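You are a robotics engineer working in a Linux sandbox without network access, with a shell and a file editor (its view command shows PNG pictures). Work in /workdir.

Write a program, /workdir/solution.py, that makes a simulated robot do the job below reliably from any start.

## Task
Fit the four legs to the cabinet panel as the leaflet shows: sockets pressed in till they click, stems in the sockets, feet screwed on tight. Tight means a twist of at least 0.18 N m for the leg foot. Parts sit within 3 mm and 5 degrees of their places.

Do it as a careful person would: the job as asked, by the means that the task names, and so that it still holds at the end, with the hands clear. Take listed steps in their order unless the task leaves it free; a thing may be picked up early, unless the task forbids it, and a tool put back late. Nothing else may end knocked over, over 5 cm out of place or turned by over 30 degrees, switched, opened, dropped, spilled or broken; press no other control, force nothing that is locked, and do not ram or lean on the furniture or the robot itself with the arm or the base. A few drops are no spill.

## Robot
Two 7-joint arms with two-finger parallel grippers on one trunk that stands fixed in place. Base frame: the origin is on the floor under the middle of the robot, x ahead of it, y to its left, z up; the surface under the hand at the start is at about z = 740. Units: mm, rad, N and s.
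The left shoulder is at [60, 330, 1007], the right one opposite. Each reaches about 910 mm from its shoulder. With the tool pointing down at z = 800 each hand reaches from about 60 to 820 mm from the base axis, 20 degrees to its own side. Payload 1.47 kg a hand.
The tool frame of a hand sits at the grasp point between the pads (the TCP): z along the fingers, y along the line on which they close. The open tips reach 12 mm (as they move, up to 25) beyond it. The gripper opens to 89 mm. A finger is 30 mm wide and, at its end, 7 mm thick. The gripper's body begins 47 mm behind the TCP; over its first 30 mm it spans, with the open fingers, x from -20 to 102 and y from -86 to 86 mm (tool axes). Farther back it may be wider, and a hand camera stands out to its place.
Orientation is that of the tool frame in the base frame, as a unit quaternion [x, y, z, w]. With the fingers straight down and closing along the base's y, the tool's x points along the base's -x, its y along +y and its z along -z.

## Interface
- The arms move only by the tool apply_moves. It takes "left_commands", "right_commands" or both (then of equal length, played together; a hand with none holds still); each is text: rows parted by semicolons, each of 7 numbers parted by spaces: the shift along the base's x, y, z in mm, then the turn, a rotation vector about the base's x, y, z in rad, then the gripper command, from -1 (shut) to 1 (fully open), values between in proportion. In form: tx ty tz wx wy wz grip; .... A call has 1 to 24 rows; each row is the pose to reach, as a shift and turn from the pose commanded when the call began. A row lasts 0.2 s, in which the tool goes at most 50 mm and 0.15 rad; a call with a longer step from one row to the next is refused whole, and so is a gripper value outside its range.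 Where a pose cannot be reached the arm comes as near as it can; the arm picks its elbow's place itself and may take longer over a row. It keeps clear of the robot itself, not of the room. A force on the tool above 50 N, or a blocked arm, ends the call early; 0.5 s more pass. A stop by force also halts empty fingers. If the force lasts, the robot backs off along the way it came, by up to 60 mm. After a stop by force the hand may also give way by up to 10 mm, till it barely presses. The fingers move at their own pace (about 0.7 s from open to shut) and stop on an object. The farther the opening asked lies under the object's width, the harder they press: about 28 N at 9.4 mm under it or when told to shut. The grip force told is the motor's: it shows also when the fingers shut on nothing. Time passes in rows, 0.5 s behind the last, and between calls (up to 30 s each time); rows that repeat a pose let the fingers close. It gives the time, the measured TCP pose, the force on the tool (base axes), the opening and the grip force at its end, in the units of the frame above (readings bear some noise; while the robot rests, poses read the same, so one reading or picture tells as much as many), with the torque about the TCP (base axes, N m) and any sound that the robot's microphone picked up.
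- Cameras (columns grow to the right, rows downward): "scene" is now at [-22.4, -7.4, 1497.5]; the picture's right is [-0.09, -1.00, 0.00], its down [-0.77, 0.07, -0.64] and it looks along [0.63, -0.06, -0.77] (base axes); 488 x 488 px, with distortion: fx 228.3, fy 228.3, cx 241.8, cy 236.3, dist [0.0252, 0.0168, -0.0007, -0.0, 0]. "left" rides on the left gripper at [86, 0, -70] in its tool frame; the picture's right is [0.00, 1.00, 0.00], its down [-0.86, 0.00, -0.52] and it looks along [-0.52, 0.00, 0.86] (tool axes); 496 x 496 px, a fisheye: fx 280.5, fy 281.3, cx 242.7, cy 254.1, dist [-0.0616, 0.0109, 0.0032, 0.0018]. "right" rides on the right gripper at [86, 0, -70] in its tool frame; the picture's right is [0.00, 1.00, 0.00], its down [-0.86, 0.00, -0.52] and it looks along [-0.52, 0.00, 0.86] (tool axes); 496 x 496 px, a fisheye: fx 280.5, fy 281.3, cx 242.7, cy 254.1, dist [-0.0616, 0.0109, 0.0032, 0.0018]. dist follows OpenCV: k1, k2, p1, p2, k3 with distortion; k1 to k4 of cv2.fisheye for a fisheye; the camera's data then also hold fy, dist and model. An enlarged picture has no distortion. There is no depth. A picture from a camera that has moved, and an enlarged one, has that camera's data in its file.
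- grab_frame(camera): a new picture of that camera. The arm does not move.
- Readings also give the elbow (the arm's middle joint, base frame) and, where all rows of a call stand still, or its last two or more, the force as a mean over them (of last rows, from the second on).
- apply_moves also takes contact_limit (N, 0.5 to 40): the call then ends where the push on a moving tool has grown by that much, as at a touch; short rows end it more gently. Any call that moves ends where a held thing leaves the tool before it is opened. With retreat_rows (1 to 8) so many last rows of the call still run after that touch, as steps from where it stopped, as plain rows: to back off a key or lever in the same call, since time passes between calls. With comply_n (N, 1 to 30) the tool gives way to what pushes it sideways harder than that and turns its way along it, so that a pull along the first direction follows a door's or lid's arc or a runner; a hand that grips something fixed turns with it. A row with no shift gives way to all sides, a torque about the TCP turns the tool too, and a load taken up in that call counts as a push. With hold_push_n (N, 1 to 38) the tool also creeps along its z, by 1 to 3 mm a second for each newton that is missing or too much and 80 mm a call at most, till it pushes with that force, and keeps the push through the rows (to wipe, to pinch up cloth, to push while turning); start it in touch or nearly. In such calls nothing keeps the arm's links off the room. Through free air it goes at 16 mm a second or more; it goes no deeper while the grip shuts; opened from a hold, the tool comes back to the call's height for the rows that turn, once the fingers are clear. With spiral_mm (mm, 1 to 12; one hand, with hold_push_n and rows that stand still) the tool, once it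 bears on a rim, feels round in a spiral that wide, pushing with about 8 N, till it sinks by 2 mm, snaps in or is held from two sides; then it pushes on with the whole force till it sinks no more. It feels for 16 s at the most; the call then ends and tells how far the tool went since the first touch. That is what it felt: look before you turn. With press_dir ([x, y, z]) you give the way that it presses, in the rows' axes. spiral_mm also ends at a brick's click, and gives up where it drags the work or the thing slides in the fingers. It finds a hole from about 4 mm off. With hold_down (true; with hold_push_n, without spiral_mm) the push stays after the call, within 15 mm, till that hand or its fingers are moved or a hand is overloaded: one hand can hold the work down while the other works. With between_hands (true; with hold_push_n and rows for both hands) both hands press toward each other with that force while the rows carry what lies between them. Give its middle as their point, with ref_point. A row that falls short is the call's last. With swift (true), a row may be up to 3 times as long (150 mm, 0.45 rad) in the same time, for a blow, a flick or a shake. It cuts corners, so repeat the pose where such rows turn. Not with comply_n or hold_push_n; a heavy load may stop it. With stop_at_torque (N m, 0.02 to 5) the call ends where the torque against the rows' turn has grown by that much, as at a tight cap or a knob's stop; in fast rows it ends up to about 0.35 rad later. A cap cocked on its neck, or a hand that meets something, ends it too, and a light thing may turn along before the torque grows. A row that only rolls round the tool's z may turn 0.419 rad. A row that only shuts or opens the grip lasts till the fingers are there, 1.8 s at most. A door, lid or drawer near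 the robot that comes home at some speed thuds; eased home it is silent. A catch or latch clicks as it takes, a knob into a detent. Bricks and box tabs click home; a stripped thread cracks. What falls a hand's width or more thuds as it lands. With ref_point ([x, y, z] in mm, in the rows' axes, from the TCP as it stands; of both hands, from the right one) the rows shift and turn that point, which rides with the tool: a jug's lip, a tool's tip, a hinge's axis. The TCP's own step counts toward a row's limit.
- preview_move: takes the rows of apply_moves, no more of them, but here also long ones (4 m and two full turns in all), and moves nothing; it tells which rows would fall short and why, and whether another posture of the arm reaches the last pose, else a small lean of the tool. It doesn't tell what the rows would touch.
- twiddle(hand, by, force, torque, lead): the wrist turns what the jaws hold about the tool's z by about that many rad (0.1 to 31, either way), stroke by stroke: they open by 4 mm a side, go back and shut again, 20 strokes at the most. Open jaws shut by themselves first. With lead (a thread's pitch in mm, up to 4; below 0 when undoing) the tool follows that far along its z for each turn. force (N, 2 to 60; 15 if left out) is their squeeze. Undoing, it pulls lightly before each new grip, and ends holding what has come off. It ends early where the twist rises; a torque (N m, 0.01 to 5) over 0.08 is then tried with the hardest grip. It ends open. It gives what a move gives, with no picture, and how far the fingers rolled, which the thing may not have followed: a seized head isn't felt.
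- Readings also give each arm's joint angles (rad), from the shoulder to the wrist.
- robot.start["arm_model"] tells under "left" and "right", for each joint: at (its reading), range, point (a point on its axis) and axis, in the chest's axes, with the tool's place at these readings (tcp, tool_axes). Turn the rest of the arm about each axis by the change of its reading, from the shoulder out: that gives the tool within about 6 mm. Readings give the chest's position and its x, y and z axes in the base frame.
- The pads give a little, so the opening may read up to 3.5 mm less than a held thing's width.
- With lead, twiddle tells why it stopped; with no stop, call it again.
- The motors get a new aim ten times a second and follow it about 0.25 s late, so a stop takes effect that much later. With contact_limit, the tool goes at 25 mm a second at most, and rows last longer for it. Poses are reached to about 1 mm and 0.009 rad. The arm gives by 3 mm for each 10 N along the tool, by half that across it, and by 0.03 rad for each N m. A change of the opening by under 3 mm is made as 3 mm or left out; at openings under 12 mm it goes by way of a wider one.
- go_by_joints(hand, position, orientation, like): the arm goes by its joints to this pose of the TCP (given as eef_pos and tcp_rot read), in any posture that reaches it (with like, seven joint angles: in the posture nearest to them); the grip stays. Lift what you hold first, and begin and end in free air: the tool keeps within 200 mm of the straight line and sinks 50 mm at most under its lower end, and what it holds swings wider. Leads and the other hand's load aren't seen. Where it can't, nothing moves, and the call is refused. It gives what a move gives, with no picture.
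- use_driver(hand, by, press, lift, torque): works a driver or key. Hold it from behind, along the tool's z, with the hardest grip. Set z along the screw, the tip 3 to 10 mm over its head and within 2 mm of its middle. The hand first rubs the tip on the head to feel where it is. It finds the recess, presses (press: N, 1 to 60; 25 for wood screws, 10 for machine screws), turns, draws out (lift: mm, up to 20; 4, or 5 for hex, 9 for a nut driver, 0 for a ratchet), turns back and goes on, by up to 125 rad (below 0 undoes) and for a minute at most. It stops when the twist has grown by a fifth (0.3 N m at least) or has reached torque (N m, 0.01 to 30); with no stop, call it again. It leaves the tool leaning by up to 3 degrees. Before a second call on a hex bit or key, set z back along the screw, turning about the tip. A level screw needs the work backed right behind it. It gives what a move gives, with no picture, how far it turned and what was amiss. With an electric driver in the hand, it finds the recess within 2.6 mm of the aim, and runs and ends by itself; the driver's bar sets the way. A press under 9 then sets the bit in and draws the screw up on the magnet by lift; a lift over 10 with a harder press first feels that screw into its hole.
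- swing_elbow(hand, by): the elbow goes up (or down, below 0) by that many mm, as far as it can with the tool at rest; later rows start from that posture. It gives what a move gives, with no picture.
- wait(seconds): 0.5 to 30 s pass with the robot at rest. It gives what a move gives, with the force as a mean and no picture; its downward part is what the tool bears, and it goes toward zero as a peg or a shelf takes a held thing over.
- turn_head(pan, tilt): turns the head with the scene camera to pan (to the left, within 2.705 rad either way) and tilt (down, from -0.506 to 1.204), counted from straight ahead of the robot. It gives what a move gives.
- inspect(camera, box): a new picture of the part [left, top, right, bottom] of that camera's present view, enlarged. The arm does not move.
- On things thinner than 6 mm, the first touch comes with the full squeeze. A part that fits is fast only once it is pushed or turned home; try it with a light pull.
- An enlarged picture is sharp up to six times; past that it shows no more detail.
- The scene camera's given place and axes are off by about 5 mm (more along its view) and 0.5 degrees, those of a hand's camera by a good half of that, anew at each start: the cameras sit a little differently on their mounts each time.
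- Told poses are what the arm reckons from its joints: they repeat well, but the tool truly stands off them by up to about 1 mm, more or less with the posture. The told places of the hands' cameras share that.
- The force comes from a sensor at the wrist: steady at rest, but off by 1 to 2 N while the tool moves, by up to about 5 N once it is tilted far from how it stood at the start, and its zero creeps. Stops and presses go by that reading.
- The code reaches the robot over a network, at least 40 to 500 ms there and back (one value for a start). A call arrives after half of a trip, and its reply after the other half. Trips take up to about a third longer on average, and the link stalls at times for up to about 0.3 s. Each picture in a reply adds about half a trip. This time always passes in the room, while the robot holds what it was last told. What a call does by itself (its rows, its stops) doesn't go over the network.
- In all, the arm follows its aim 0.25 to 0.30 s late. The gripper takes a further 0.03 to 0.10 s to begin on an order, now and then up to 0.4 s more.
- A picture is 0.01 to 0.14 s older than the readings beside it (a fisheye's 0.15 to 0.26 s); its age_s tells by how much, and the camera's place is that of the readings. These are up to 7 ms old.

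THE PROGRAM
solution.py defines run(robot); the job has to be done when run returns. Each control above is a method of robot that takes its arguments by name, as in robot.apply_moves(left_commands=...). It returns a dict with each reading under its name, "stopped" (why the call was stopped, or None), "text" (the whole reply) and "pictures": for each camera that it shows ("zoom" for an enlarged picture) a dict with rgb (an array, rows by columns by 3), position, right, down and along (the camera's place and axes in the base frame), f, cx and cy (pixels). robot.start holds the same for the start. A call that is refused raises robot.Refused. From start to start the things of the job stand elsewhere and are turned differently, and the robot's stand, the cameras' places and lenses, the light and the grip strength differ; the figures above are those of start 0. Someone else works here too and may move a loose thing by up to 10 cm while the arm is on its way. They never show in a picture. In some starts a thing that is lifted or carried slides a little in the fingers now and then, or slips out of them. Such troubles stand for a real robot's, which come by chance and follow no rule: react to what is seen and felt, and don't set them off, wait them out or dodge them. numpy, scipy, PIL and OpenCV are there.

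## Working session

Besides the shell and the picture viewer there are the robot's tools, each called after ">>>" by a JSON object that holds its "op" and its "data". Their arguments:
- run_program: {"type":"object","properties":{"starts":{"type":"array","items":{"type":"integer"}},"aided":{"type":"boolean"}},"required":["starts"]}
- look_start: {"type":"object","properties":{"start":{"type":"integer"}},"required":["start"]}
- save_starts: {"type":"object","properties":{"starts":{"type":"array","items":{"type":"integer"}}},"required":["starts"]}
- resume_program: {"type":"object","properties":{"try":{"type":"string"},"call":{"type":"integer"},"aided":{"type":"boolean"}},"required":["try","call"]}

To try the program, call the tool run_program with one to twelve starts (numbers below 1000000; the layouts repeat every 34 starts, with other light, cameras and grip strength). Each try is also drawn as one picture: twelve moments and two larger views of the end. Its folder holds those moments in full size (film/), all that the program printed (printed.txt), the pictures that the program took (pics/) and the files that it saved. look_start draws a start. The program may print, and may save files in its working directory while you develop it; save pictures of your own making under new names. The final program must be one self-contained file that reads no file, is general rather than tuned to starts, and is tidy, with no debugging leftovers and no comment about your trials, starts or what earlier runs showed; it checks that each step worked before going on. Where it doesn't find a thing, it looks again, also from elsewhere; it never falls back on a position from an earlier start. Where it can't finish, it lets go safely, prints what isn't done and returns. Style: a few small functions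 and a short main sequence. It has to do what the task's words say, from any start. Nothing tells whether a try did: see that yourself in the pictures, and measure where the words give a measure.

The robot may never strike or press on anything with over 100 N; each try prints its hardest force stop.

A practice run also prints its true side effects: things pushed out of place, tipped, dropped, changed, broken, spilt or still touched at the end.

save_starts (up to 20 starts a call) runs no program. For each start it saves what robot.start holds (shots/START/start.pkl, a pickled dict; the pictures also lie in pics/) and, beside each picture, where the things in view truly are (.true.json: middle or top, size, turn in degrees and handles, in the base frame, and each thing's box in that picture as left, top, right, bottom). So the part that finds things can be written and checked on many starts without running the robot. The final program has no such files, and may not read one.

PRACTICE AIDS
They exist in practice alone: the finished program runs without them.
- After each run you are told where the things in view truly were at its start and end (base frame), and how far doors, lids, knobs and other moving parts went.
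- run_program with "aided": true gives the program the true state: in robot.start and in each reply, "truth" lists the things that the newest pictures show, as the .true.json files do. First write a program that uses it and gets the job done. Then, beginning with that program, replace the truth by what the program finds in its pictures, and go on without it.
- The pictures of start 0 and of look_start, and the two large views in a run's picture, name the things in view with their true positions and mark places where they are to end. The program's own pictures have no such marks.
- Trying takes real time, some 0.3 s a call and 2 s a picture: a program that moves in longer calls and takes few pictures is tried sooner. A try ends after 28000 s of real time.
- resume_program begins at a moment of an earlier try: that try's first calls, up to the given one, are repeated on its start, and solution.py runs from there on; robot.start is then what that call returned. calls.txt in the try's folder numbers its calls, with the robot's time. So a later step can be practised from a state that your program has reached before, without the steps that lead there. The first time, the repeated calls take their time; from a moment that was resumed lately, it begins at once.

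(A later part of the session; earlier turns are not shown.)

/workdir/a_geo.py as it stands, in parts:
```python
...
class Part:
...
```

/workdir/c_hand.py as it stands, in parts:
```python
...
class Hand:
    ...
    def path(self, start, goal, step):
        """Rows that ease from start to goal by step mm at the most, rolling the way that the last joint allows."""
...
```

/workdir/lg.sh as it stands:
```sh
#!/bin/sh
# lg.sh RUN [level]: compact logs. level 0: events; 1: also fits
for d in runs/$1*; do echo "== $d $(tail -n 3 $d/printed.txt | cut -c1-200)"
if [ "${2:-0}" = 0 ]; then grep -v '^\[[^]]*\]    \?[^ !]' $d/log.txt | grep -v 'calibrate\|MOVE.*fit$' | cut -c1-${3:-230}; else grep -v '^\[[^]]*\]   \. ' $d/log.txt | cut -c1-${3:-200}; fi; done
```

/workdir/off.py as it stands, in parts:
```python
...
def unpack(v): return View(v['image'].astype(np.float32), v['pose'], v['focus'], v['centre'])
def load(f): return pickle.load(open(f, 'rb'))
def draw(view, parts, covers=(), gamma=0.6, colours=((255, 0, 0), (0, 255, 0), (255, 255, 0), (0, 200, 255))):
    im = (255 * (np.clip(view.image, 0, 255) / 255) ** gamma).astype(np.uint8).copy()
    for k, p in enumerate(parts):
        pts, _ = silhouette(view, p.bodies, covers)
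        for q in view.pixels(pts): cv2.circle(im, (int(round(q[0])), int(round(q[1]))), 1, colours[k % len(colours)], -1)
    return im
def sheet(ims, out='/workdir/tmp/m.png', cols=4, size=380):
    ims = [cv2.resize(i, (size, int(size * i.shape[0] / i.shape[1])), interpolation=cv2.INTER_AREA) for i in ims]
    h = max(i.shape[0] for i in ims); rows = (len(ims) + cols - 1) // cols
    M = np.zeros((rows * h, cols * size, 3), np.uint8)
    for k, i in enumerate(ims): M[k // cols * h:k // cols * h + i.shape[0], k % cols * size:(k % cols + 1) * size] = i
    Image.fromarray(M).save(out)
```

```bash
cd /workdir; ./lg.sh 021_start0 0 260 | uniq -f2 | head -60; ./lg.sh 021_start4 0 260 | head -50
```

```text
== runs/021_start0 Trying again: no foot can be gripped.
Trying again: no foot can be gripped.
Not done: a foot could not be brought to its place. Still to fit: 0 x socket, 0 x stem, 1 x foot
[36 64s] SURVEY 1 loose 12 all 12 ste [ 775 -231  790] t0 1634/0.71 | truly astray: [('ste', [767.0, -230.0, 790.0], 0)]
[66 134s] TEST DROP socket [536.8 112.4 823.3] 19 22
[69 137s] TROUBLE test drop
[76 145s] SURVEY 6 loose 11 all 12 soc [530 105 788] t0 3415/1.00; ste [ 775 -231  790] t0 1637/0.71 | truly astray: [('ste', [767.0, -230.0, 790.0], 0)]
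[85 165s] EXAMINE 7 socket [531.4 105.1 787.6] moved [ 1.6 -0.2  0.1] tilt 0 -> 0.6 share 0.83 err [0.4 0.1 0.6] true tilt 0
[93 180s] TEST DROP socket [539.5  91.2 837.9] 8 9
[96 183s] TROUBLE test drop
[103 191s] SURVEY 9 loose 11 all 12 soc [539  91 786] t0 ; ste [ 775 -231  790] t0 1632/0.71 | truly astray: [('ste', [767.0, -230.0, 790.0], 0)]
[112 208s] EXAMINE 10 socket [539.7  90.3 786.1] moved [ 0.5 -0.5  0.6] tilt 0 -> 1.1 share 0.87 err [-0.3  0.3  0.1] true tilt 2
[133 246s] MOVE left socket [517.5 245.3 757.5] relay
[171 320s] MOVE left socket [637.  227.4 757.5] relay
[216 401s] SURVEY 24 loose 8 all 12 ste [ 775 -231  790] t0 1615/0.71 | truly astray: [('ste', [767.0, -230.0, 790.0], 0)]
[225 416s] EXAMINE 25 stem [ 766.5 -228.1  790.3] moved [-9.   3.1  0.3] tilt 0 -> 0.5 share 0.97 err [-0.5  1.9  0.3] true tilt 0
[233 433s] TEST DROP stem [ 500.7 -478.3  809.7] 9 35
[236 437s] TROUBLE test drop
[247 451s] SURVEY 29 loose 8 all 12 ste [ 601 -473  757] t90 2051/0.88 | truly astray: [('ste', [600.0, -473.0, 757.0], 90)]
[256 466s] EXAMINE 30 stem [ 600.1 -472.3  756.6] moved [-1.   0.8 -0.4] tilt 90 -> 89.2 share 0.97 err [ 0.1  0.7 -0.4] true tilt 90
[264 480s] TEST DROP stem [ 519.4 -341.2  810.3] 3 22
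[267 483s] TROUBLE test drop
[274 491s] SURVEY 32 loose 8 all 12 ste [ 516 -334  790] t0 2227/0.89 | truly astray: [('ste', [600.0, -473.0, 757.0], 90)]
[283 506s] EXAMINE 33 stem [ 514.8 -333.1  790.3] moved [-0.9  0.6  0.3] tilt 0 -> 0.2 share 1.00 err [-0.2  0.9  0.3] true tilt 0
[322 571s] MOVE right stem [ 766.5 -228.1  790.3] relay
[355 630s] MOVE right stem [ 600.1 -472.3  756.6] relay
[397 708s] SURVEY 54 loose 4 all 12  | truly astray: 
[405 725s] TROUBLE the grip missed the foot
[412 734s] SURVEY 56 loose 4 all 12 foo [434  27 763] t67 830/0.89 | truly astray: [('foo', [434.0, 27.0, 762.0], 69)]
[421 749s] EXAMINE 57 foot [434.   26.7 762.2] moved [ 0.5 -0.4 -0.5] tilt 67 -> 69.2 share 0.99 err [-0.  -0.3  0.2] true tilt 69
[483 879s] TEST DROP foot [ 474.1 -351.9  775.1] 12 28
[486 883s] TROUBLE test drop
[493 890s] SURVEY 63 loose 3 all 12 foo [ 478 -356  755] t0 2000/1.00 | truly astray: [('foo', [434.0, 27.0, 762.0], 69)]
[502 905s] EXAMINE 64 foot [ 476.8 -354.6  755.2] moved [-1.   1.1  0.2] tilt 0 -> 3.1 share 0.92 err [-0.2  1.4  0.2] true tilt 0
[510 922s] TEST DROP foot [ 623.9 -297.4  843.8] 8 23
[513 925s] TROUBLE test drop
[520 933s] SURVEY 66 loose 3 all 12 foo [ 535 -382  755] t180 1374/1.00 | truly astray: [('foo', [434.0, 27.0, 762.0], 69), ('foo', [535.0, -382.0, 755.0], 180)]
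[529 948s] EXAMINE 67 foot [ 535.  -380.9  754.3] moved [-0.1  0.7 -0.7] tilt 180 -> 178.8 share 0.99 err [ 0.   1.1 -0.7] true tilt 180
[539 970s] TROUBLE the foot has slid in the fingers
[550 988s] SURVEY 72 loose 3 all 12  | truly astray: [('foo', [434.0, 27.0, 762.0], 69), ('foo', [535.0, -382.0, 755.0], 180)]
[600 1097s] MOVE left foot [434.   26.7 762.2] relay
[669 1240s] TROUBLE no foot can be gripped
[674 1244s] SURVEY 83 loose 1 all 12  | truly astray: [('foo', [535.0, -382.0, 755.0], 180)]
[674 1244s] TROUBLE no foot can be gripped
[677 1244s] SURVEY 84 loose 1 all 12  | truly astray: [('foo', [535.0, -382.0, 755.0], 180)]
[677 1244s] TROUBLE no foot can be gripped
[680 1244s] SURVEY 85 loose 1 all 12  | truly astray: [('foo', [535.0, -382.0, 755.0], 180)]
[680 1244s] TROUBLE no foot can be gripped
[683 1244s] SURVEY 86 loose 1 all 12  | truly astray: [('foo', [535.0, -382.0, 755.0], 180)]
[683 1244s] TROUBLE no foot can be gripped
[686 1244s] SURVEY 87 loose 1 all 12  | truly astray: [('foo', [535.0, -382.0, 755.0], 180)]
[686 1244s] TROUBLE no foot can be gripped
[687 1244s] END 1154 s real fitted 11
== runs/021_start4 Trying again: no foot can be gripped.
Trying again: no foot can be gripped.
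Not done: a foot could not be brought to its place. Still to fit: 0 x socket, 0 x stem, 2 x foot
[37 65s] SURVEY 1 loose 12 all 12  | truly astray: 
[46 92s] TEST DROP socket [626.5 541.3 777.1] 3 30
[49 96s] TROUBLE test drop
[56 104s] SURVEY 3 loose 12 all 12 soc [626 547 758] t0 2855/0.93 | truly astray: 
[65 120s] EXAMINE 4 socket [627.5 546.1 757.2] moved [ 1.9 -0.4 -0.3] tilt 0 -> 0.7 share 0.96 err [ 0.5 -0.9  0.2] true tilt 0
[73 138s] TEST DROP socket [638.5 228.  817.7] 19 25
[76 141s] TROUBLE test drop
[83 149s] SURVEY 6 loose 12 all 12 soc [637 232 788] t0 2771/0.88 | truly astray: 
[92 168s] EXAMINE 7 socket [637.6 231.9 787.1] moved [ 1.   0.  -0.4] tilt 0 -> 0.6 share 0.90 err [-0.4 -0.1  0.1] true tilt 0
[157 294s] MOVE left socket [566.6 371.3 757.5] relay
[201 380s] SURVEY 22 loose 8 all 12  | truly astray: 
[210 396s] TEST DROP stem [449.1  22.5 823.8] 3 26
[213 400s] TROUBLE test drop
[220 407s] SURVEY 24 loose 8 all 12 ste [449  23 790] t0 1672/0.95 | truly astray: 
[229 422s] EXAMINE 25 stem [448.8  23.6 790.4] moved [-0.5  0.4  0.4] tilt 0 -> 0.1 share 1.00 err [-0.2  0.6  0.4] true tilt 0
[291 531s] MOVE right stem [ 613.2 -329.7  790. ] relay
[299 549s] TEST DROP stem [614.3 -60.9 842.1] 22 28
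[302 553s] TROUBLE test drop
[309 560s] SURVEY 39 loose 5 all 12 ste [627 -28 787] t90 1259/0.61 | truly astray: [('ste', [627.0, -28.0, 787.0], 90)]
[318 578s] EXAMINE 40 stem [626.4 -28.5 786.7] moved [-0.4 -0.1 -0.3] tilt 90 -> 89.6 share 0.69 err [-0.6 -0.5 -0.3] true tilt 90
[318 578s] MOVE left stem [626.4 -28.5 786.7] relay
[333 610s]   ! play 1  l [557.5, 35.9, 828.6] ypr [74.7 74.6 -0.1] roll 2.29 F [0.9, 0.4, 0.3] M [0.04, 0.03, -0.07] gap 55.8 0.1 ['heard: thud']
[344 626s] EXAMINE 44 stem [566.   39.5 786.5] moved [  9.1   2.  -32.4] tilt 45 -> 87.5 share 0.77 err [-0.   0.5 -0.5] true tilt 90
[344 626s] MOVE right stem [566.   39.5 786.5] relay
[389 708s] SURVEY 52 loose 4 all 12  | truly astray: 
[399 732s] TEST DROP foot [598.7  12.4 840.5] 25 41
[402 736s] TROUBLE test drop
[409 744s] SURVEY 54 loose 4 all 12 foo [605 -72 785] t180 1356/1.00 | truly astray: [('foo', [604.0, -72.0, 785.0], 180)]
[418 760s] EXAMINE 55 foot [604.2 -71.5 768.1] moved [ -0.5   0.7 -16.9] tilt 180 -> 1.4 share 0.95 err [  0.2   0.5 -16.9] true tilt 180
[466 872s] MOVE right foot [ 794.2 -400.9  755. ] relay
[529 1018s] MOVE right foot [ 811.6 -238.5  755. ] relay
[548 1062s] REFUSED swing
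[557 1080s] TEST DROP foot [632.2  83.2 829.2] 7 20
[560 1083s] TROUBLE test drop
[567 1091s] SURVEY 69 loose 2 all 12 foo [590  32 785] t180 1857/0.95; foo [577 -66 796] t90 709/0.75 | truly astray: [('foo', [604.0, -72.0, 785.0], 180), ('foo', [590.0, 32.0, 785.0], 180)]
[576 1107s] EXAMINE 70 foot [589.7  32.  783.5] moved [-0.2 -0.1 -1.5] tilt 180 -> 179.8 share 0.93 err [-0.3 -0.  -1.5] true tilt 180
[587 1127s] EXAMINE 71 foot [604.5 -71.9 767.5] moved [ 27.4  -5.6 -28.7] tilt 90 -> 1.5 share 0.91 err [  0.5   0.1 -17.5] true tilt 180
[587 1127s] TROUBLE no foot can be gripped
[592 1144s] SURVEY 72 loose 2 all 12  | truly astray: [('foo', [604.0, -72.0, 785.0], 180), ('foo', [590.0, 32.0, 785.0], 180)]
[592 1144s] TROUBLE no foot can be gripped
[595 1144s] SURVEY 73 loose 2 all 12  | truly astray: [('foo', [604.0, -72.0, 785.0], 180), ('foo', [590.0, 32.0, 785.0], 180)]
[595 1144s] TROUBLE no foot can be gripped
[598 1144s] SURVEY 74 loose 2 all 12  | truly astray: [('foo', [604.0, -72.0, 785.0], 180), ('foo', [590.0, 32.0, 785.0], 180)]
[598 1144s] TROUBLE no foot can be gripped
[601 1144s] SURVEY 75 loose 2 all 12  | truly astray: [('foo', [604.0, -72.0, 785.0], 180), ('foo', [590.0, 32.0, 785.0], 180)]
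[601 1144s] TROUBLE no foot can be gripped
[604 1144s] SURVEY 76 loose 2 all 12  | truly astray: [('foo', [604.0, -72.0, 785.0], 180), ('foo', [590.0, 32.0, 785.0], 180)]
```

```bash
cd /workdir && for s in 3 6 8 15; do ./lg.sh 021_start$s 0 260 | head -24; done
```

```text
== runs/021_start3 Trying again: what seemed a socket is none.
Trying again: what seemed a socket is none.
Not done: a socket could not be brought to its place. Still to fit: 1 x socket, 4 x stem, 4 x foot
[36 66s] SURVEY 1 loose 12 all 12  | truly astray: 
[45 96s] TEST DROP socket [613.7 243.3 817.4] 15 23
[48 99s] TROUBLE test drop
[55 106s] SURVEY 3 loose 12 all 12 soc [644 255 758] t0 1907/0.77 | truly astray: [('soc', [614.0, 243.0, 790.0], 0)]
[64 123s] EXAMINE 4 socket [618.3 236.6 773. ] moved [-25.7 -18.6  15.5] tilt 0 -> 133.5 share 0.53 err [  4.3  -6.4 -17. ] true tilt 0
[64 123s] TROUBLE what seemed a socket is none
[69 130s] SURVEY 5 loose 12 all 12 soc [615 244 788] t0 2836/0.91 | truly astray: 
[78 148s] EXAMINE 6 socket [613.7 242.2 790.1] moved [-1.7 -1.8  2.6] tilt 0 -> 0.8 share 0.95 err [-0.3 -0.8  0.1] true tilt 0
[86 161s] TEST DROP socket [613.6 242.6 814.6] 3 12
[89 164s] TROUBLE test drop
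[96 172s] SURVEY 8 loose 12 all 12 soc [632 336 758] t0 2509/0.91; soc [640 262 767] t127 810/0.64 | truly astray: [('soc', [652.0, 271.0, 771.0], 41)]
[105 192s] EXAMINE 9 socket [633.3 335.5 756.9] moved [ 1.3 -0.2 -0.6] tilt 0 -> 0.6 share 0.87 err [ 0.3  0.5 -0.1] true tilt 0
[113 206s] EXAMINE 10 socket [650.7 260.5 760.2] moved [11.  -2.  -6.7] tilt 127 -> 131.5 share 0.68 err [ -1.3 -10.5 -10.8] true tilt 41
[158 290s] TROUBLE the socket is not as it was
[163 295s] SURVEY 18 loose 10 all 12 soc [660 266 758] t0 1012/0.62; soc [632 336 758] t0 2554/0.91 | truly astray: [('soc', [652.0, 271.0, 771.0], 41)]
[172 311s] EXAMINE 19 socket [651.1 261.8 764.3] moved [-9.1 -4.3  6.8] tilt 0 -> 7.2 share 0.66 err [-0.9 -9.2 -6.7] true tilt 41
[180 324s] EXAMINE 20 socket [633.4 335.3 757.3] moved [ 1.4 -0.4 -0.2] tilt 0 -> 0.7 share 0.85 err [0.4 0.3 0.3] true tilt 0
[180 324s] MOVE left socket [633.4 335.3 757.3] relay
[187 337s] TROUBLE the grip missed the socket
[194 346s] SURVEY 22 loose 11 all 13 soc [714 337 758] t0 3174/1.00; soc [659 266 758] t0 661/0.53; soc [641 256 767] t127 115/0.69 | truly astray: [('soc', [652.0, 271.0, 771.0], 41)]
[203 371s] EXAMINE 23 socket [715.9 336.3 757.7] moved [ 1.9 -0.6  0.2] tilt 0 -> 0.3 share 0.94 err [-0.1  0.3  0.7] true tilt 0
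== runs/021_start6 Trying again: no socket can be gripped.
Trying again: no socket can be gripped.
Not done: a socket could not be brought to its place. Still to fit: 1 x socket, 4 x stem, 4 x foot
[37 64s] SURVEY 1 loose 12 all 12 soc [605 293 758] t180 1622/0.85 | truly astray: [('soc', [614.0, 296.0, 757.0], 0)]
[46 87s] EXAMINE 2 socket [613.8 296.  748.6] moved [ 9.2  3.  -8.9] tilt 180 -> 179.3 share 0.82 err [-0.2  0.  -8.4] true tilt 0
[56 108s] TROUBLE the grip missed the socket
[63 116s] SURVEY 4 loose 12 all 12 soc [439 211 758] t0 2692/0.98 | truly astray: [('soc', [614.0, 296.0, 757.0], 0)]
[72 132s] EXAMINE 5 socket [440.6 211.6 757.7] moved [1.2 0.5 0.2] tilt 0 -> 0.6 share 1.00 err [ 0.6 -0.4  0.7] true tilt 0
[84 160s] TEST DROP socket [690.2 -89.  837.6] 32 32
[87 163s] TROUBLE test drop
[94 171s] SURVEY 7 loose 12 all 12 soc [690 -89 786] t0  | truly astray: [('soc', [614.0, 296.0, 757.0], 0), ('soc', [687.0, -90.0, 787.0], 4)]
[103 186s] EXAMINE 8 socket [686.4 -90.3 787. ] moved [-3.7 -0.9  1.5] tilt 0 -> 4.3 share 1.00 err [-0.6 -0.3  0. ] true tilt 4
[113 202s] TEST DROP socket [688.7 -89.6 823.4] 6 9
[116 206s] TROUBLE test drop
[120 210s] REFUSED swing
[124 214s] SURVEY 10 loose 12 all 12 soc [690 -89 778] t0  | truly astray: [('soc', [614.0, 296.0, 757.0], 0), ('soc', [688.0, -89.0, 783.0], 7)]
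[133 229s] EXAMINE 11 socket [687.9 -89.3 783. ] moved [-2.2  0.1  5.5] tilt 0 -> 6.1 share 0.88 err [-0.1 -0.3  0. ] true tilt 7
[133 229s] MOVE right socket [687.9 -89.3 783. ] relay
[140 243s] TROUBLE the grip missed the socket
[147 251s] SURVEY 13 loose 12 all 12 soc [690 -89 786] t0  | truly astray: [('soc', [614.0, 296.0, 757.0], 0)]
[156 266s] EXAMINE 14 socket [690.4 -89.4 782.8] moved [ 0.3 -0.  -2.7] tilt 0 -> 1.9 share 0.85 err [-0.6  0.6 -0.2] true tilt 2
[218 386s] TROUBLE no socket can be gripped
[223 392s] SURVEY 23 loose 9 all 12  | truly astray: [('soc', [614.0, 296.0, 757.0], 0)]
[223 392s] TROUBLE no socket can be gripped
== runs/021_start8 Trying again: no socket can be gripped.
Trying again: no socket can be gripped.
Not done: a socket could not be brought to its place. Still to fit: 1 x socket, 4 x stem, 4 x foot
[37 64s] SURVEY 1 loose 12 all 12  | truly astray: 
[46 94s] TEST DROP socket [645.6 315.  809.3] 12 23
[49 98s] TROUBLE test drop
[56 105s] SURVEY 3 loose 13 all 13 soc [629 292 758] t180 355/0.62; soc [647 314 758] t0 1042/1.00 | truly astray: 
[65 120s] EXAMINE 4 socket [631.7 289.1 752.1] moved [ 2.8 -2.5 -5.4] tilt 180 -> 175.5 share 0.24 err [-13.3 -25.9  -4.9] true tilt 0
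[65 120s] TROUBLE what seemed a socket is none
[70 126s] SURVEY 5 loose 12 all 12 soc [647 314 758] t0 3104/1.00 | truly astray: 
[79 143s] EXAMINE 6 socket [646.1 314.9 756.9] moved [-1.2  0.8 -0.6] tilt 0 -> 0.6 share 0.98 err [ 1.1 -0.1 -0.1] true tilt 0
[106 190s] TROUBLE the grip missed the socket
[113 197s] SURVEY 11 loose 11 all 12 soc [695 391 758] t0 3225/1.00 | truly astray: 
[122 212s] EXAMINE 12 socket [693.2 391.4 748.1] moved [-1.6  0.9 -9.4] tilt 0 -> 178.3 share 0.94 err [ 1.2 -0.6 -8.9] true tilt 0
[122 212s] MOVE left socket [770.9 299.3 757.5] relay
[143 254s] TEST DROP socket [541.4 189.7 837.3] 18 19
[146 258s] TROUBLE test drop
[153 265s] SURVEY 16 loose 11 all 12 soc [522 152 788] t0 3112/1.00 | truly astray: [('soc', [692.0, 392.0, 757.0], 0)]
[162 286s] EXAMINE 17 socket [521.3 151.6 787.1] moved [-1.1  0.  -0.4] tilt 0 -> 0.8 share 0.99 err [ 0.3 -0.4  0.1] true tilt 0
[186 331s] MOVE left socket [457.4 236.3 757.5] relay
[223 399s] TROUBLE no socket can be gripped
[228 404s] SURVEY 26 loose 9 all 12  | truly astray: [('soc', [692.0, 392.0, 757.0], 0)]
[228 404s] TROUBLE no socket can be gripped
[231 404s] SURVEY 27 loose 9 all 12  | truly astray: [('soc', [692.0, 392.0, 757.0], 0)]
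== runs/021_start15 Trying again: no socket can be gripped.
Trying again: no socket can be gripped.
Not done: a socket could not be brought to its place. Still to fit: 2 x socket, 4 x stem, 4 x foot
[37 69s] SURVEY 1 loose 12 all 12  | truly astray: 
[94 208s] TEST DROP socket [539.8 291.9 837.7] 26 26
[97 212s] TROUBLE test drop
[104 220s] SURVEY 9 loose 10 all 12 soc [533 248 788] t0 1317/0.60 | truly astray: [('soc', [541.0, 251.0, 787.0], 0)]
[113 238s] EXAMINE 10 socket [540.1 252.3 779. ] moved [ 6.6  4.2 -8.5] tilt 0 -> 177.2 share 0.83 err [-0.9  1.3 -8. ] true tilt 0
[123 262s] TROUBLE the place for the socket was not seen
[134 279s] SURVEY 14 loose 10 all 12  | truly astray: [('soc', [541.0, 251.0, 787.0], 0)]
[145 303s] TROUBLE the place for the socket was not seen
[146 306s] TEST DROP socket [595.4 201.5 815.2] 9 13
[149 310s] TROUBLE test drop
[156 318s] SURVEY 17 loose 11 all 13 soc [568 202 788] t0 1382/0.69; soc [586 206 788] t0 641/0.74 | truly astray: [('soc', [541.0, 251.0, 787.0], 0)]
[165 337s] EXAMINE 18 socket [589.7 217.8 786.9] moved [21.4 16.  -0.6] tilt 0 -> 2.5 share 0.24 err [ 2.7 12.8 -0.1] true tilt 0
[165 337s] TROUBLE what seemed a socket is none
[170 344s] SURVEY 19 loose 10 all 12 soc [586 206 788] t0 3273/0.98 | truly astray: [('soc', [541.0, 251.0, 787.0], 0)]
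[179 364s] EXAMINE 20 socket [585.7 205.7 778.6] moved [-0.  -0.5 -8.9] tilt 0 -> 176.8 share 0.86 err [-1.3  0.7 -8.4] true tilt 0
[179 364s] TROUBLE no socket can be gripped
[184 373s] SURVEY 21 loose 10 all 12  | truly astray: [('soc', [541.0, 251.0, 787.0], 0), ('soc', [587.0, 205.0, 787.0], 0)]
[184 373s] TROUBLE no socket can be gripped
[187 373s] SURVEY 22 loose 10 all 12  | truly astray: [('soc', [541.0, 251.0, 787.0], 0), ('soc', [587.0, 205.0, 787.0], 0)]
[187 373s] TROUBLE no socket can be gripped
[190 373s] SURVEY 23 loose 10 all 12  | truly astray: [('soc', [541.0, 251.0, 787.0], 0), ('soc', [587.0, 205.0, 787.0], 0)]
```

```bash
cd /workdir && for s in 2 7 12 13 14 17; do ./lg.sh 021_start$s 0 250 | awk '/no .* can be gripped/{n++} /what seemed/{m++} n<2 && m<4' | grep -v "Trying again\|TROUBLE test drop\|Not done" | head -50; done
```

```text
[36 66s] SURVEY 1 loose 12 all 12  | truly astray: 
[45 100s]   ! play 24  r [521.8, 143.8, 833.6] ypr [-98.1   0.4   0.1] roll -0.66 F [-0.3, 0.1, 0.6] M [-0.02, -0.05, 0.0] gap 0.0 3.1 ['stopped in row 12 (right hand): the held thing left the tool']
[45 100s] TROUBLE the right hand was stopped: stopped in row 12 (right hand): the held thing left the tool; the commanded pose is now the measured one
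[52 107s] SURVEY 3 loose 12 all 12 soc [500 177 758] t0 1360/0.74 | truly astray: [('soc', [499.0, 177.0, 758.0], 6)]
[61 125s] EXAMINE 4 socket [498.2 177.  757.8] moved [-2.3 -0.5  0.3] tilt 0 -> 5.9 share 0.94 err [-0.8 -0.  -0.2] true tilt 6
[92 192s] TEST DROP socket [540.5  89.8 837.5] 28 28
[102 204s] SURVEY 9 loose 11 all 12 soc [534 121 788] t0 2980/0.93 | truly astray: [('soc', [499.0, 177.0, 758.0], 6)]
[111 222s] EXAMINE 10 socket [533.2 121.2 787.3] moved [-0.4  0.3 -0.2] tilt 0 -> 0.3 share 0.91 err [-0.8  0.2  0.3] true tilt 0
[132 262s] MOVE left socket [677.1 199.4 757.5] relay
[140 282s] TEST DROP socket [614.9  10.3 806.4] 20 20
[154 299s] SURVEY 17 loose 10 all 12  | truly astray: [('soc', [499.0, 177.0, 758.0], 6)]
[176 344s] MOVE right socket [498.2 177.  757.8] relay
[183 358s] TROUBLE the grip missed the socket
[190 367s] SURVEY 22 loose 9 all 12 soc [502 177 758] t0 1336/0.75 | truly astray: [('soc', [500.0, 177.0, 758.0], 6)]
[199 384s] EXAMINE 23 socket [499.3 176.8 757.4] moved [-2.3 -0.5 -0.1] tilt 0 -> 5.8 share 0.98 err [-0.7 -0.2 -0.6] true tilt 6
[199 384s] MOVE right socket [499.3 176.8 757.4] relay
[209 407s] TROUBLE the grip missed the socket
[216 416s] SURVEY 25 loose 9 all 12 soc [503 178 758] t0 1727/0.83 | truly astray: [('soc', [501.0, 178.0, 758.0], 6)]
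[225 434s] EXAMINE 26 socket [500.7 177.7 758.3] moved [-2.3 -0.4  0.8] tilt 0 -> 5.6 share 1.00 err [-0.3 -0.3  0.3] true tilt 6
[255 493s] SURVEY 30 loose 8 all 12  | truly astray: 
[265 517s] TEST DROP stem [690.2  90.  894.9] 28 28
[274 528s] SURVEY 32 loose 8 all 12 ste [613 100 787] t90 1528/0.80 | truly astray: [('ste', [612.0, 99.0, 787.0], 90)]
[283 546s] EXAMINE 33 stem [611.7  99.9 786.6] moved [-1.6 -0.  -0.4] tilt 90 -> 90.1 share 0.65 err [-0.3  0.9 -0.4] true tilt 90
[294 569s] TEST DROP stem [ 649.5 -320.   809.9] 4 17
[298 575s]   ! play 16  r [639.2, -207.7, 856.3] ypr [-176.8   -0.6   -0.4] roll 0.17 F [0.0, 0.0, 0.4] M [-0.02, -0.01, 0.01] gap 0.0 22.5 ['stopped in row 8 (right hand): the held thing left the tool']
[298 575s] TROUBLE the right hand was stopped: stopped in row 8 (right hand): the held thing left the tool; the commanded pose is now the measured one
[305 583s] SURVEY 35 loose 8 all 12 ste [ 666 -272  757] t90 1997/0.85 | truly astray: [('ste', [612.0, 99.0, 787.0], 90), ('ste', [652.0, -275.0, 773.0], 68)]
[314 602s] EXAMINE 36 stem [ 652.2 -275.2  772.2] moved [-14.1  -3.5  15.2] tilt 90 -> 110.3 share 0.72 err [ 0.2 -0.2 -0.8] true tilt 68
[353 675s] MOVE right stem [ 652.2 -275.2  772.2] relay
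[372 715s] TROUBLE the stem is not as it was
[377 720s] SURVEY 49 loose 6 all 12 ste [ 613 -108  820] t180 2331/0.86 | truly astray: [('ste', [612.0, 99.0, 787.0], 90), ('ste', [614.0, -108.0, 820.0], 180)]
[386 738s] EXAMINE 50 stem [ 614.2 -108.4  818.9] moved [ 1.3 -0.2 -1.1] tilt 180 -> 179.8 share 0.81 err [ 0.2 -0.4 -1.1] true tilt 180
[386 738s] MOVE right stem [ 614.2 -108.4  818.9] relay
[390 748s]   ! play 6  r [616.1, -62.5, 863.1] ypr [-95.6 -42.1   1.3] roll -0.89 F [-0.5, -0.4, 0.7] M [0.12, -0.06, 0.05] gap 56.0 0.1 ['right hand out of reach, approached as far as the arm can: row 6 (row 6: the arm is stretched; short by 7.0 mm 
[402 771s] REFUSED swing
[411 785s] EXAMINE 53 stem [601.2 -94.8 786.1] moved [-13.7  -3.8 -19.1] tilt 63 -> 89.3 share 0.91 err [ 0.2 -0.8 -0.9] true tilt 90
[411 785s] MOVE left stem [601.2 -94.8 786.1] relay
[450 855s] TROUBLE no stem can be gripped
[455 862s] SURVEY 61 loose 5 all 12 ste [605  82 787] t90 1678/0.94 | truly astray: [('ste', [605.0, 82.0, 787.0], 90)]
[464 880s] EXAMINE 62 stem [604.4  82.6 786.4] moved [-0.4  0.8 -0.6] tilt 90 -> 88.9 share 0.80 err [-0.6  0.6 -0.6] true tilt 90
[464 880s] MOVE left stem [604.4  82.6 786.4] relay
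[489 934s] EXAMINE 65 stem [606.6  25.9 785.3] moved [ -8.5  16.4 -25.7] tilt 54 -> 91.8 share 0.53 err [ 8.6  8.9 -1.7] true tilt 90
[489 934s] TROUBLE what seemed a stem is none
[494 940s] SURVEY 66 loose 5 all 12 ste [598  17 787] t90 2207/0.84 | truly astray: [('ste', [598.0, 17.0, 787.0], 90)]
[503 959s] EXAMINE 67 stem [597.4  17.3 786.1] moved [-0.1  0.4 -0.9] tilt 90 -> 89.0 share 0.93 err [-0.6  0.3 -0.9] true tilt 90
[503 959s] MOVE left stem [597.4  17.3 786.1] relay
[542 1032s] SURVEY 74 loose 4 all 12  | truly astray: 
[694 1376s] MOVE right foot [ 523.7 -415.7  755. ] relay
[705 1402s] TEST DROP foot [609.8 -51.6 824.6] 29 33
[715 1413s] SURVEY 88 loose 1 all 12 foo [582 -46 793] t67 834/0.63 | truly astray: [('foo', [580.0, -47.0, 792.0], 65)]
[37 77s] SURVEY 1 loose 12 all 12  | truly astray: 
[67 170s] TEST DROP socket [634.5 349.7 778. ] 9 24
[77 183s] SURVEY 6 loose 11 all 12 soc [637 354 758] t0 3028/1.00 | truly astray: 
[86 208s] EXAMINE 7 socket [636.5 353.8 757.2] moved [-0.7  0.3 -0.3] tilt 0 -> 0.3 share 0.96 err [-0.5 -0.2  0.2] true tilt 0
[94 227s] TEST DROP socket [633.2 347.4 777.6] 4 19
[104 240s] SURVEY 9 loose 11 all 12 soc [629 341 758] t0 2882/1.00 | truly astray: 
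[113 264s] EXAMINE 10 socket [628.2 341.8 757.7] moved [-0.7  0.5  0.2] tilt 0 -> 0.8 share 0.94 err [-0.8 -0.2  0.7] true tilt 0
[157 372s] MOVE left socket [455.1 430.7 757.5] relay
[200 468s] SURVEY 22 loose 8 all 12  | truly astray: 
[229 535s] TEST DROP stem [539.3 -89.6 894.4] 28 28
[231 538s]   ! play 1  r [540.5, -89.7, 915.5] ypr [-165.1    0.2    0.1] roll 0.23 F [0.4, 0.5, -0.4] M [-0.06, 0.07, 0.01] gap 80.3 0.0 ['heard: thud']
[238 547s] SURVEY 28 loose 6 all 11  | truly astray: [('ste', [251.0, -113.0, 17.0], 90)]
[259 599s] MOVE right stem [ 723.7 -448.2  790. ] relay
[298 686s] SURVEY 39 loose 6 all 13 ste [511 379 790] t180 404/0.35; ste [479 441 790] t180 216/0.51 | truly astray: [('ste', [251.0, -113.0, 17.0], 90)]
[306 713s] EXAMINE 40 stem [511.  377.2 791.4] moved [ 0.5 -1.3  1.4] tilt 180 -> 175.6 share 0.03 err [-179.   186.2  -33.6] true tilt 0
[306 713s] TROUBLE what seemed a stem is none
[311 722s] SURVEY 41 loose 5 all 12 ste [1031  268  757] t90 197/0.38 | truly astray: [('ste', [251.0, -113.0, 17.0], 90)]
[320 743s] EXAMINE 42 stem [1032.3  268.2  755.8] moved [ 1.   0.2 -1.2] tilt 90 -> 88.4 share 0.01 err [342.3  77.2 -69.2] true tilt 0
[37 67s] SURVEY 1 loose 12 all 12  | truly astray: 
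[67 136s] TEST DROP socket [536.3 361.1 789.4] 7 18
[77 148s] SURVEY 6 loose 11 all 12 soc [536 361 757] t0 2756/1.00 | truly astray: 
[86 163s] EXAMINE 7 socket [536.1 360.9 756.8] moved [ 0.1  0.1 -0.7] tilt 0 -> 0.2 share 0.98 err [ 1.1 -0.1 -0.2] true tilt 0
[95 185s] TEST DROP socket [541.6 240.6 837.2] 26 26
[105 196s] SURVEY 9 loose 11 all 12 soc [541 240 778] t0  | truly astray: [('soc', [538.0, 240.0, 787.0], 3)]
[114 212s] EXAMINE 10 socket [538.9 239.8 786. ] moved [-2.1 -0.5  8.5] tilt 0 -> 3.4 share 0.97 err [ 0.9 -0.2 -1. ] true tilt 3
[155 288s] MOVE left socket [764.3 518.5 757.5] relay
[197 367s] SURVEY 22 loose 8 all 12  | truly astray: 
[226 426s] TEST DROP stem [540.2 -39.1 894.8] 31 31
[235 436s] SURVEY 28 loose 7 all 12 ste [503  68 757] t90 936/0.71 | truly astray: [('ste', [478.0, 64.0, 786.0], 88)]
[244 451s] EXAMINE 29 stem [482.7  65.3 763.8] moved [-20.3  -3.1   6.8] tilt 90 -> 93.7 share 0.29 err [  4.7   1.3 -22.2] true tilt 88
[244 451s] TROUBLE what seemed a stem is none
[249 458s] SURVEY 30 loose 7 all 12 ste [503  68 757] t90 952/0.71 | truly astray: [('ste', [478.0, 64.0, 786.0], 88)]
[258 474s] EXAMINE 31 stem [482.7  65.3 762.8] moved [-20.3  -3.2   5.8] tilt 90 -> 93.0 share 0.32 err [  4.7   1.3 -23.2] true tilt 88
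```

```bash
cd /workdir && for s in 0 6 8 3 2 12; do echo == $s; grep -B6 "TROUBLE the grip missed" runs/021_start$s/log.txt | cut -c1-210; done
```

```text
== 0
[397 708s] SURVEY 54 loose 4 all 12  | truly astray: 
[397 708s] MOVE left foot [446.4 -41.9 755. ] fit
[401 718s]    loose 55 foot [446.3 -42.1 755. ] moved [-0.1 -0.2 -0. ] tilt 0.0 share 0.96 err [-0.7 -0.1 -0. ] true tilt 0
[401 718s]    grip lean 0 slope 0 pitch 0 roll -0.8 gap 52/74 slack 188 bite 18
[403 723s]   . play 7 {'contact_limit': 8} l [446.1, -42.2, 767.5] ypr [179.3  -0.   -0.2] roll -0.77 F [-0.1, -0.6, -0.1] M [0.1, 0.0, 0.0] gap 73.8 0.2 
[405 725s]   . gripped l [446.2, -42.2, 768.8] ypr [178.9   0.    0.3] roll -0.75 F [-0.1, -0.4, 0.1] M [0.08, -0.01, 0.0] gap 0.0 20.8 
[405 725s] TROUBLE the grip missed the foot
== 6
[46 87s] EXAMINE 2 socket [613.8 296.  748.6] moved [ 9.2  3.  -8.9] tilt 180 -> 179.3 share 0.82 err [-0.2  0.  -8.4] true tilt 0
[46 87s] MOVE right socket [447.2 121.  757.5] fit
[52 101s]    loose 3 socket [447.2 121.3 757.5] moved [ 0.1  0.4 -0. ] tilt 0.0 share 0.99 err [-0.8  0.3  0.5] true tilt 0
[52 101s]    grip lean 0 slope -0 pitch 0 roll 1.0 gap 42/64 slack 130 bite 4
[54 106s]   . play 7 {'contact_limit': 8} r [446.9, 120.9, 781.1] ypr [174.4  -0.2   0.1] roll 0.97 F [-0.1, 0.1, 0.5] M [-0.02, -0.01, 0.01] gap 64.1 0.1 
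[56 108s]   . gripped r [447.1, 122.1, 781.6] ypr [174.8   0.3  -0. ] roll 0.97 F [-0.1, 0.0, 0.5] M [-0.01, -0.01, 0.01] gap 0.0 21.3 
[56 108s] TROUBLE the grip missed the socket
--
[133 229s] EXAMINE 11 socket [687.9 -89.3 783. ] moved [-2.2  0.1  5.5] tilt 0 -> 6.1 share 0.88 err [-0.1 -0.3  0. ] true tilt 7
[133 229s] MOVE right socket [687.9 -89.3 783. ] relay
[136 236s]    loose 12 socket [687.7 -89.2 783. ] moved [-0.1  0.1 -0. ] tilt 6.1 share 1.00 err [-0.3 -0.2  0. ] true tilt 7
[136 236s]    grip lean 3 slope 0 pitch -9 roll 0.4 gap 72/89 slack 40 bite 7
[138 240s]   . play 7 {'contact_limit': 8} r [687.3, -88.9, 797.8] ypr [179.8  -2.5   0.3] roll 0.38 F [-0.4, 0.0, 0.3] M [0.0, -0.06, 0.0] gap 88.8 0.1 
[140 243s]   . gripped r [689.9, -88.7, 805.1] ypr [-179.7   -1.8    0.1] roll 0.37 F [-0.8, -0.7, 7.2] M [-0.06, -0.07, -0.09] gap 38.4 27.0 
[140 243s] TROUBLE the grip missed the socket
== 8
[99 179s]    home? 9 socket [690.8 189.5 777.3] moved [ 0.2 -0.1 -0.2] tilt 0.0 share 0.97 err [ 0.8 -0.5 -0.7] true tilt 1
[99 179s] MOVE left socket [646.1 314.9 756.9] fit
[102 183s]    loose 10 socket [645.6 314.7 756.9] moved [-0.6 -0.2  0. ] tilt 0.6 share 0.98 err [ 0.6 -0.3 -0.1] true tilt 0
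[102 183s]    grip lean 1 slope 0 pitch -0 roll 0.5 gap 42/51 slack 136 bite 4
[104 188s]   . play 7 {'contact_limit': 8} l [645.5, 314.8, 781.5] ypr [152.1  -0.7   0.2] roll 0.42 F [0.2, -0.2, 0.2] M [0.04, 0.05, 0.0] gap 50.4 0.0 
[106 190s]   . gripped l [646.3, 314.4, 780.7] ypr [152.6  -0.7   0.2] roll 0.41 F [0.1, 0.1, 0.2] M [0.0, 0.02, 0.0] gap 0.0 23.0 
[106 190s] TROUBLE the grip missed the socket
== 3
[180 324s] EXAMINE 20 socket [633.4 335.3 757.3] moved [ 1.4 -0.4 -0.2] tilt 0 -> 0.7 share 0.85 err [0.4 0.3 0.3] true tilt 0
[180 324s] MOVE left socket [633.4 335.3 757.3] relay
[183 330s]    loose 21 socket [633.6 335.  757.3] moved [ 0.2 -0.4  0. ] tilt 0.7 share 0.89 err [ 0.6 -0.   0.3] true tilt 0
[183 330s]    grip lean 1 slope -0 pitch 0 roll -1.5 gap 46/68 slack 150 bite 12
[185 335s]   . play 7 {'contact_limit': 8} l [633.9, 335.2, 773.9] ypr [-95.4   0.4  -0.3] roll -1.31 F [0.5, -0.9, -0.1] M [0.14, 0.08, 0.01] gap 67.5 0.2 
[187 337s]   . gripped l [633.3, 334.6, 772.3] ypr [-95.4   0.6  -0.2] roll -1.32 F [0.3, -0.8, -0.1] M [0.12, 0.06, 0.01] gap 0.0 23.0 
[187 337s] TROUBLE the grip missed the socket
== 2
[176 344s]    home? 20 socket [ 690.2 -190.2  776.9] moved [ 0.   0.3 -0.6] tilt 0.0 share 0.99 err [ 0.2 -0.2 -1.1] true tilt 0
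[176 344s] MOVE right socket [498.2 177.  757.8] relay
[179 350s]    loose 21 socket [499.6 175.9 757.8] moved [ 1.4 -1.   0. ] tilt 5.9 share 0.78 err [ 0.6 -1.1 -0.2] true tilt 6
[179 350s]    grip lean 6 slope -0 pitch -0 roll -0.7 gap 72/89 slack 33 bite 7
[181 356s]   . play 7 {'contact_limit': 8} r [500.0, 177.5, 772.7] ypr [-91.5  -5.8  -0.1] roll -0.62 F [-0.3, 0.4, 0.1] M [-0.06, -0.04, 0.01] gap 88.5 0.0 
[183 358s]   . gripped r [500.7, 179.9, 779.8] ypr [-91.9  -5.5   0.1] roll -0.62 F [-1.6, 0.5, 9.7] M [-0.11, -0.26, 0.01] gap 38.5 27.1 
[183 358s] TROUBLE the grip missed the socket
--
[199 384s] EXAMINE 23 socket [499.3 176.8 757.4] moved [-2.3 -0.5 -0.1] tilt 0 -> 5.8 share 0.98 err [-0.7 -0.2 -0.6] true tilt 6
[199 384s] MOVE right socket [499.3 176.8 757.4] relay
[205 399s]    loose 24 socket [500.8 176.2 757.4] moved [ 1.4 -0.6  0. ] tilt 5.8 share 0.83 err [ 0.8 -0.8 -0.6] true tilt 6
[205 399s]    grip lean 6 slope -0 pitch -0 roll -0.7 gap 72/89 slack 31 bite 7
[207 404s]   . play 7 {'contact_limit': 8} r [501.3, 177.0, 772.8] ypr [-92.   -5.8  -0.5] roll -0.63 F [-0.2, -0.1, 0.6] M [0.0, -0.04, 0.01] gap 88.9 0.1 
[209 407s]   . gripped r [501.9, 180.5, 779.9] ypr [-92.4  -5.3   0.1] roll -0.62 F [-1.7, -0.1, 8.0] M [-0.1, -0.23, -0.02] gap 38.5 27.2 
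[209 407s] TROUBLE the grip missed the socket
== 12
[161 320s]    home? 16 socket [539.9  89.5 777.5] moved [ 0.1 -0.1 -0. ] tilt 0.0 share 0.99 err [-0.1 -0.5 -0.5] true tilt 0
[161 320s] MOVE left socket [517.1 392.  757.5] relay
[164 325s]    loose 17 socket [520.7 391.7 757.5] moved [ 3.6 -0.4  0. ] tilt 0.0 share 0.92 err [-0.3 -0.3  0.5] true tilt 0
[164 325s]    grip lean 0 slope -0 pitch 0 roll 0.7 gap 46/68 slack 260 bite 12
[166 330s]   . play 7 {'contact_limit': 8} l [521.0, 391.7, 773.3] ypr [149.    0.1   0.3] roll 0.72 F [0.0, -0.1, 0.1] M [0.02, 0.01, 0.0] gap 67.7 0.1 
[168 333s]   . gripped l [520.1, 391.9, 773.5] ypr [149.4  -0.2  -0.2] roll 0.69 F [0.2, 0.0, -0.3] M [0.01, 0.05, 0.01] gap 0.0 22.6 
[168 333s] TROUBLE the grip missed the socket
```

```bash
cd /workdir && cat > tmp/v4.py <<'E'
import sys; sys.path.insert(0,'/workdir')
from off import *
ims=[]
for a in sys.argv[1:]:
    r,n=a.split(':')
    f=glob.glob(f'/workdir/runs/{r}/d{int(n):03d}_*')[0]; d=load(f)
    for v,c in d['sights']:
        ims.append(draw(unpack(v),[Part(d['kind'],d['seen'])],c))
sheet(ims,cols=6,size=330)
E
python3 tmp/v4.py 021_start6:2 021_start4:55 021_start3:10 021_start2:33 021_start2:36 021_start2:65 021_start2:89 021_start17:29 021_start4:40 021_start3:4 021_start15:10 021_start2:4; python3 -c "
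import pickle;d=pickle.load(open('/workdir/runs/021_start2/d089_examine_foot.pkl','rb'));print(d['truth'][:3])"
```

```text
[{'name': 'leg stem', 'centre': [690.0, 90.0, 825.0], 'size': [34.0, 34.0, 100.0], 'yaw': -90.0, 'tilt': 0, 'foot_top_z': [775.0, 875.0]}, {'name': 'leg stem', 'centre': [690.0, -190.0, 825.0], 'size': [34.0, 34.0, 100.0], 'yaw': -153.0, 'tilt': 0, 'foot_top_z': [775.0, 875.0]}, {'name': 'leg stem', 'centre': [540.0, 90.0, 825.0], 'size': [34.0, 34.0, 100.0], 'yaw': 87.0, 'tilt': 0, 'foot_top_z': [775.0, 875.0]}]
```

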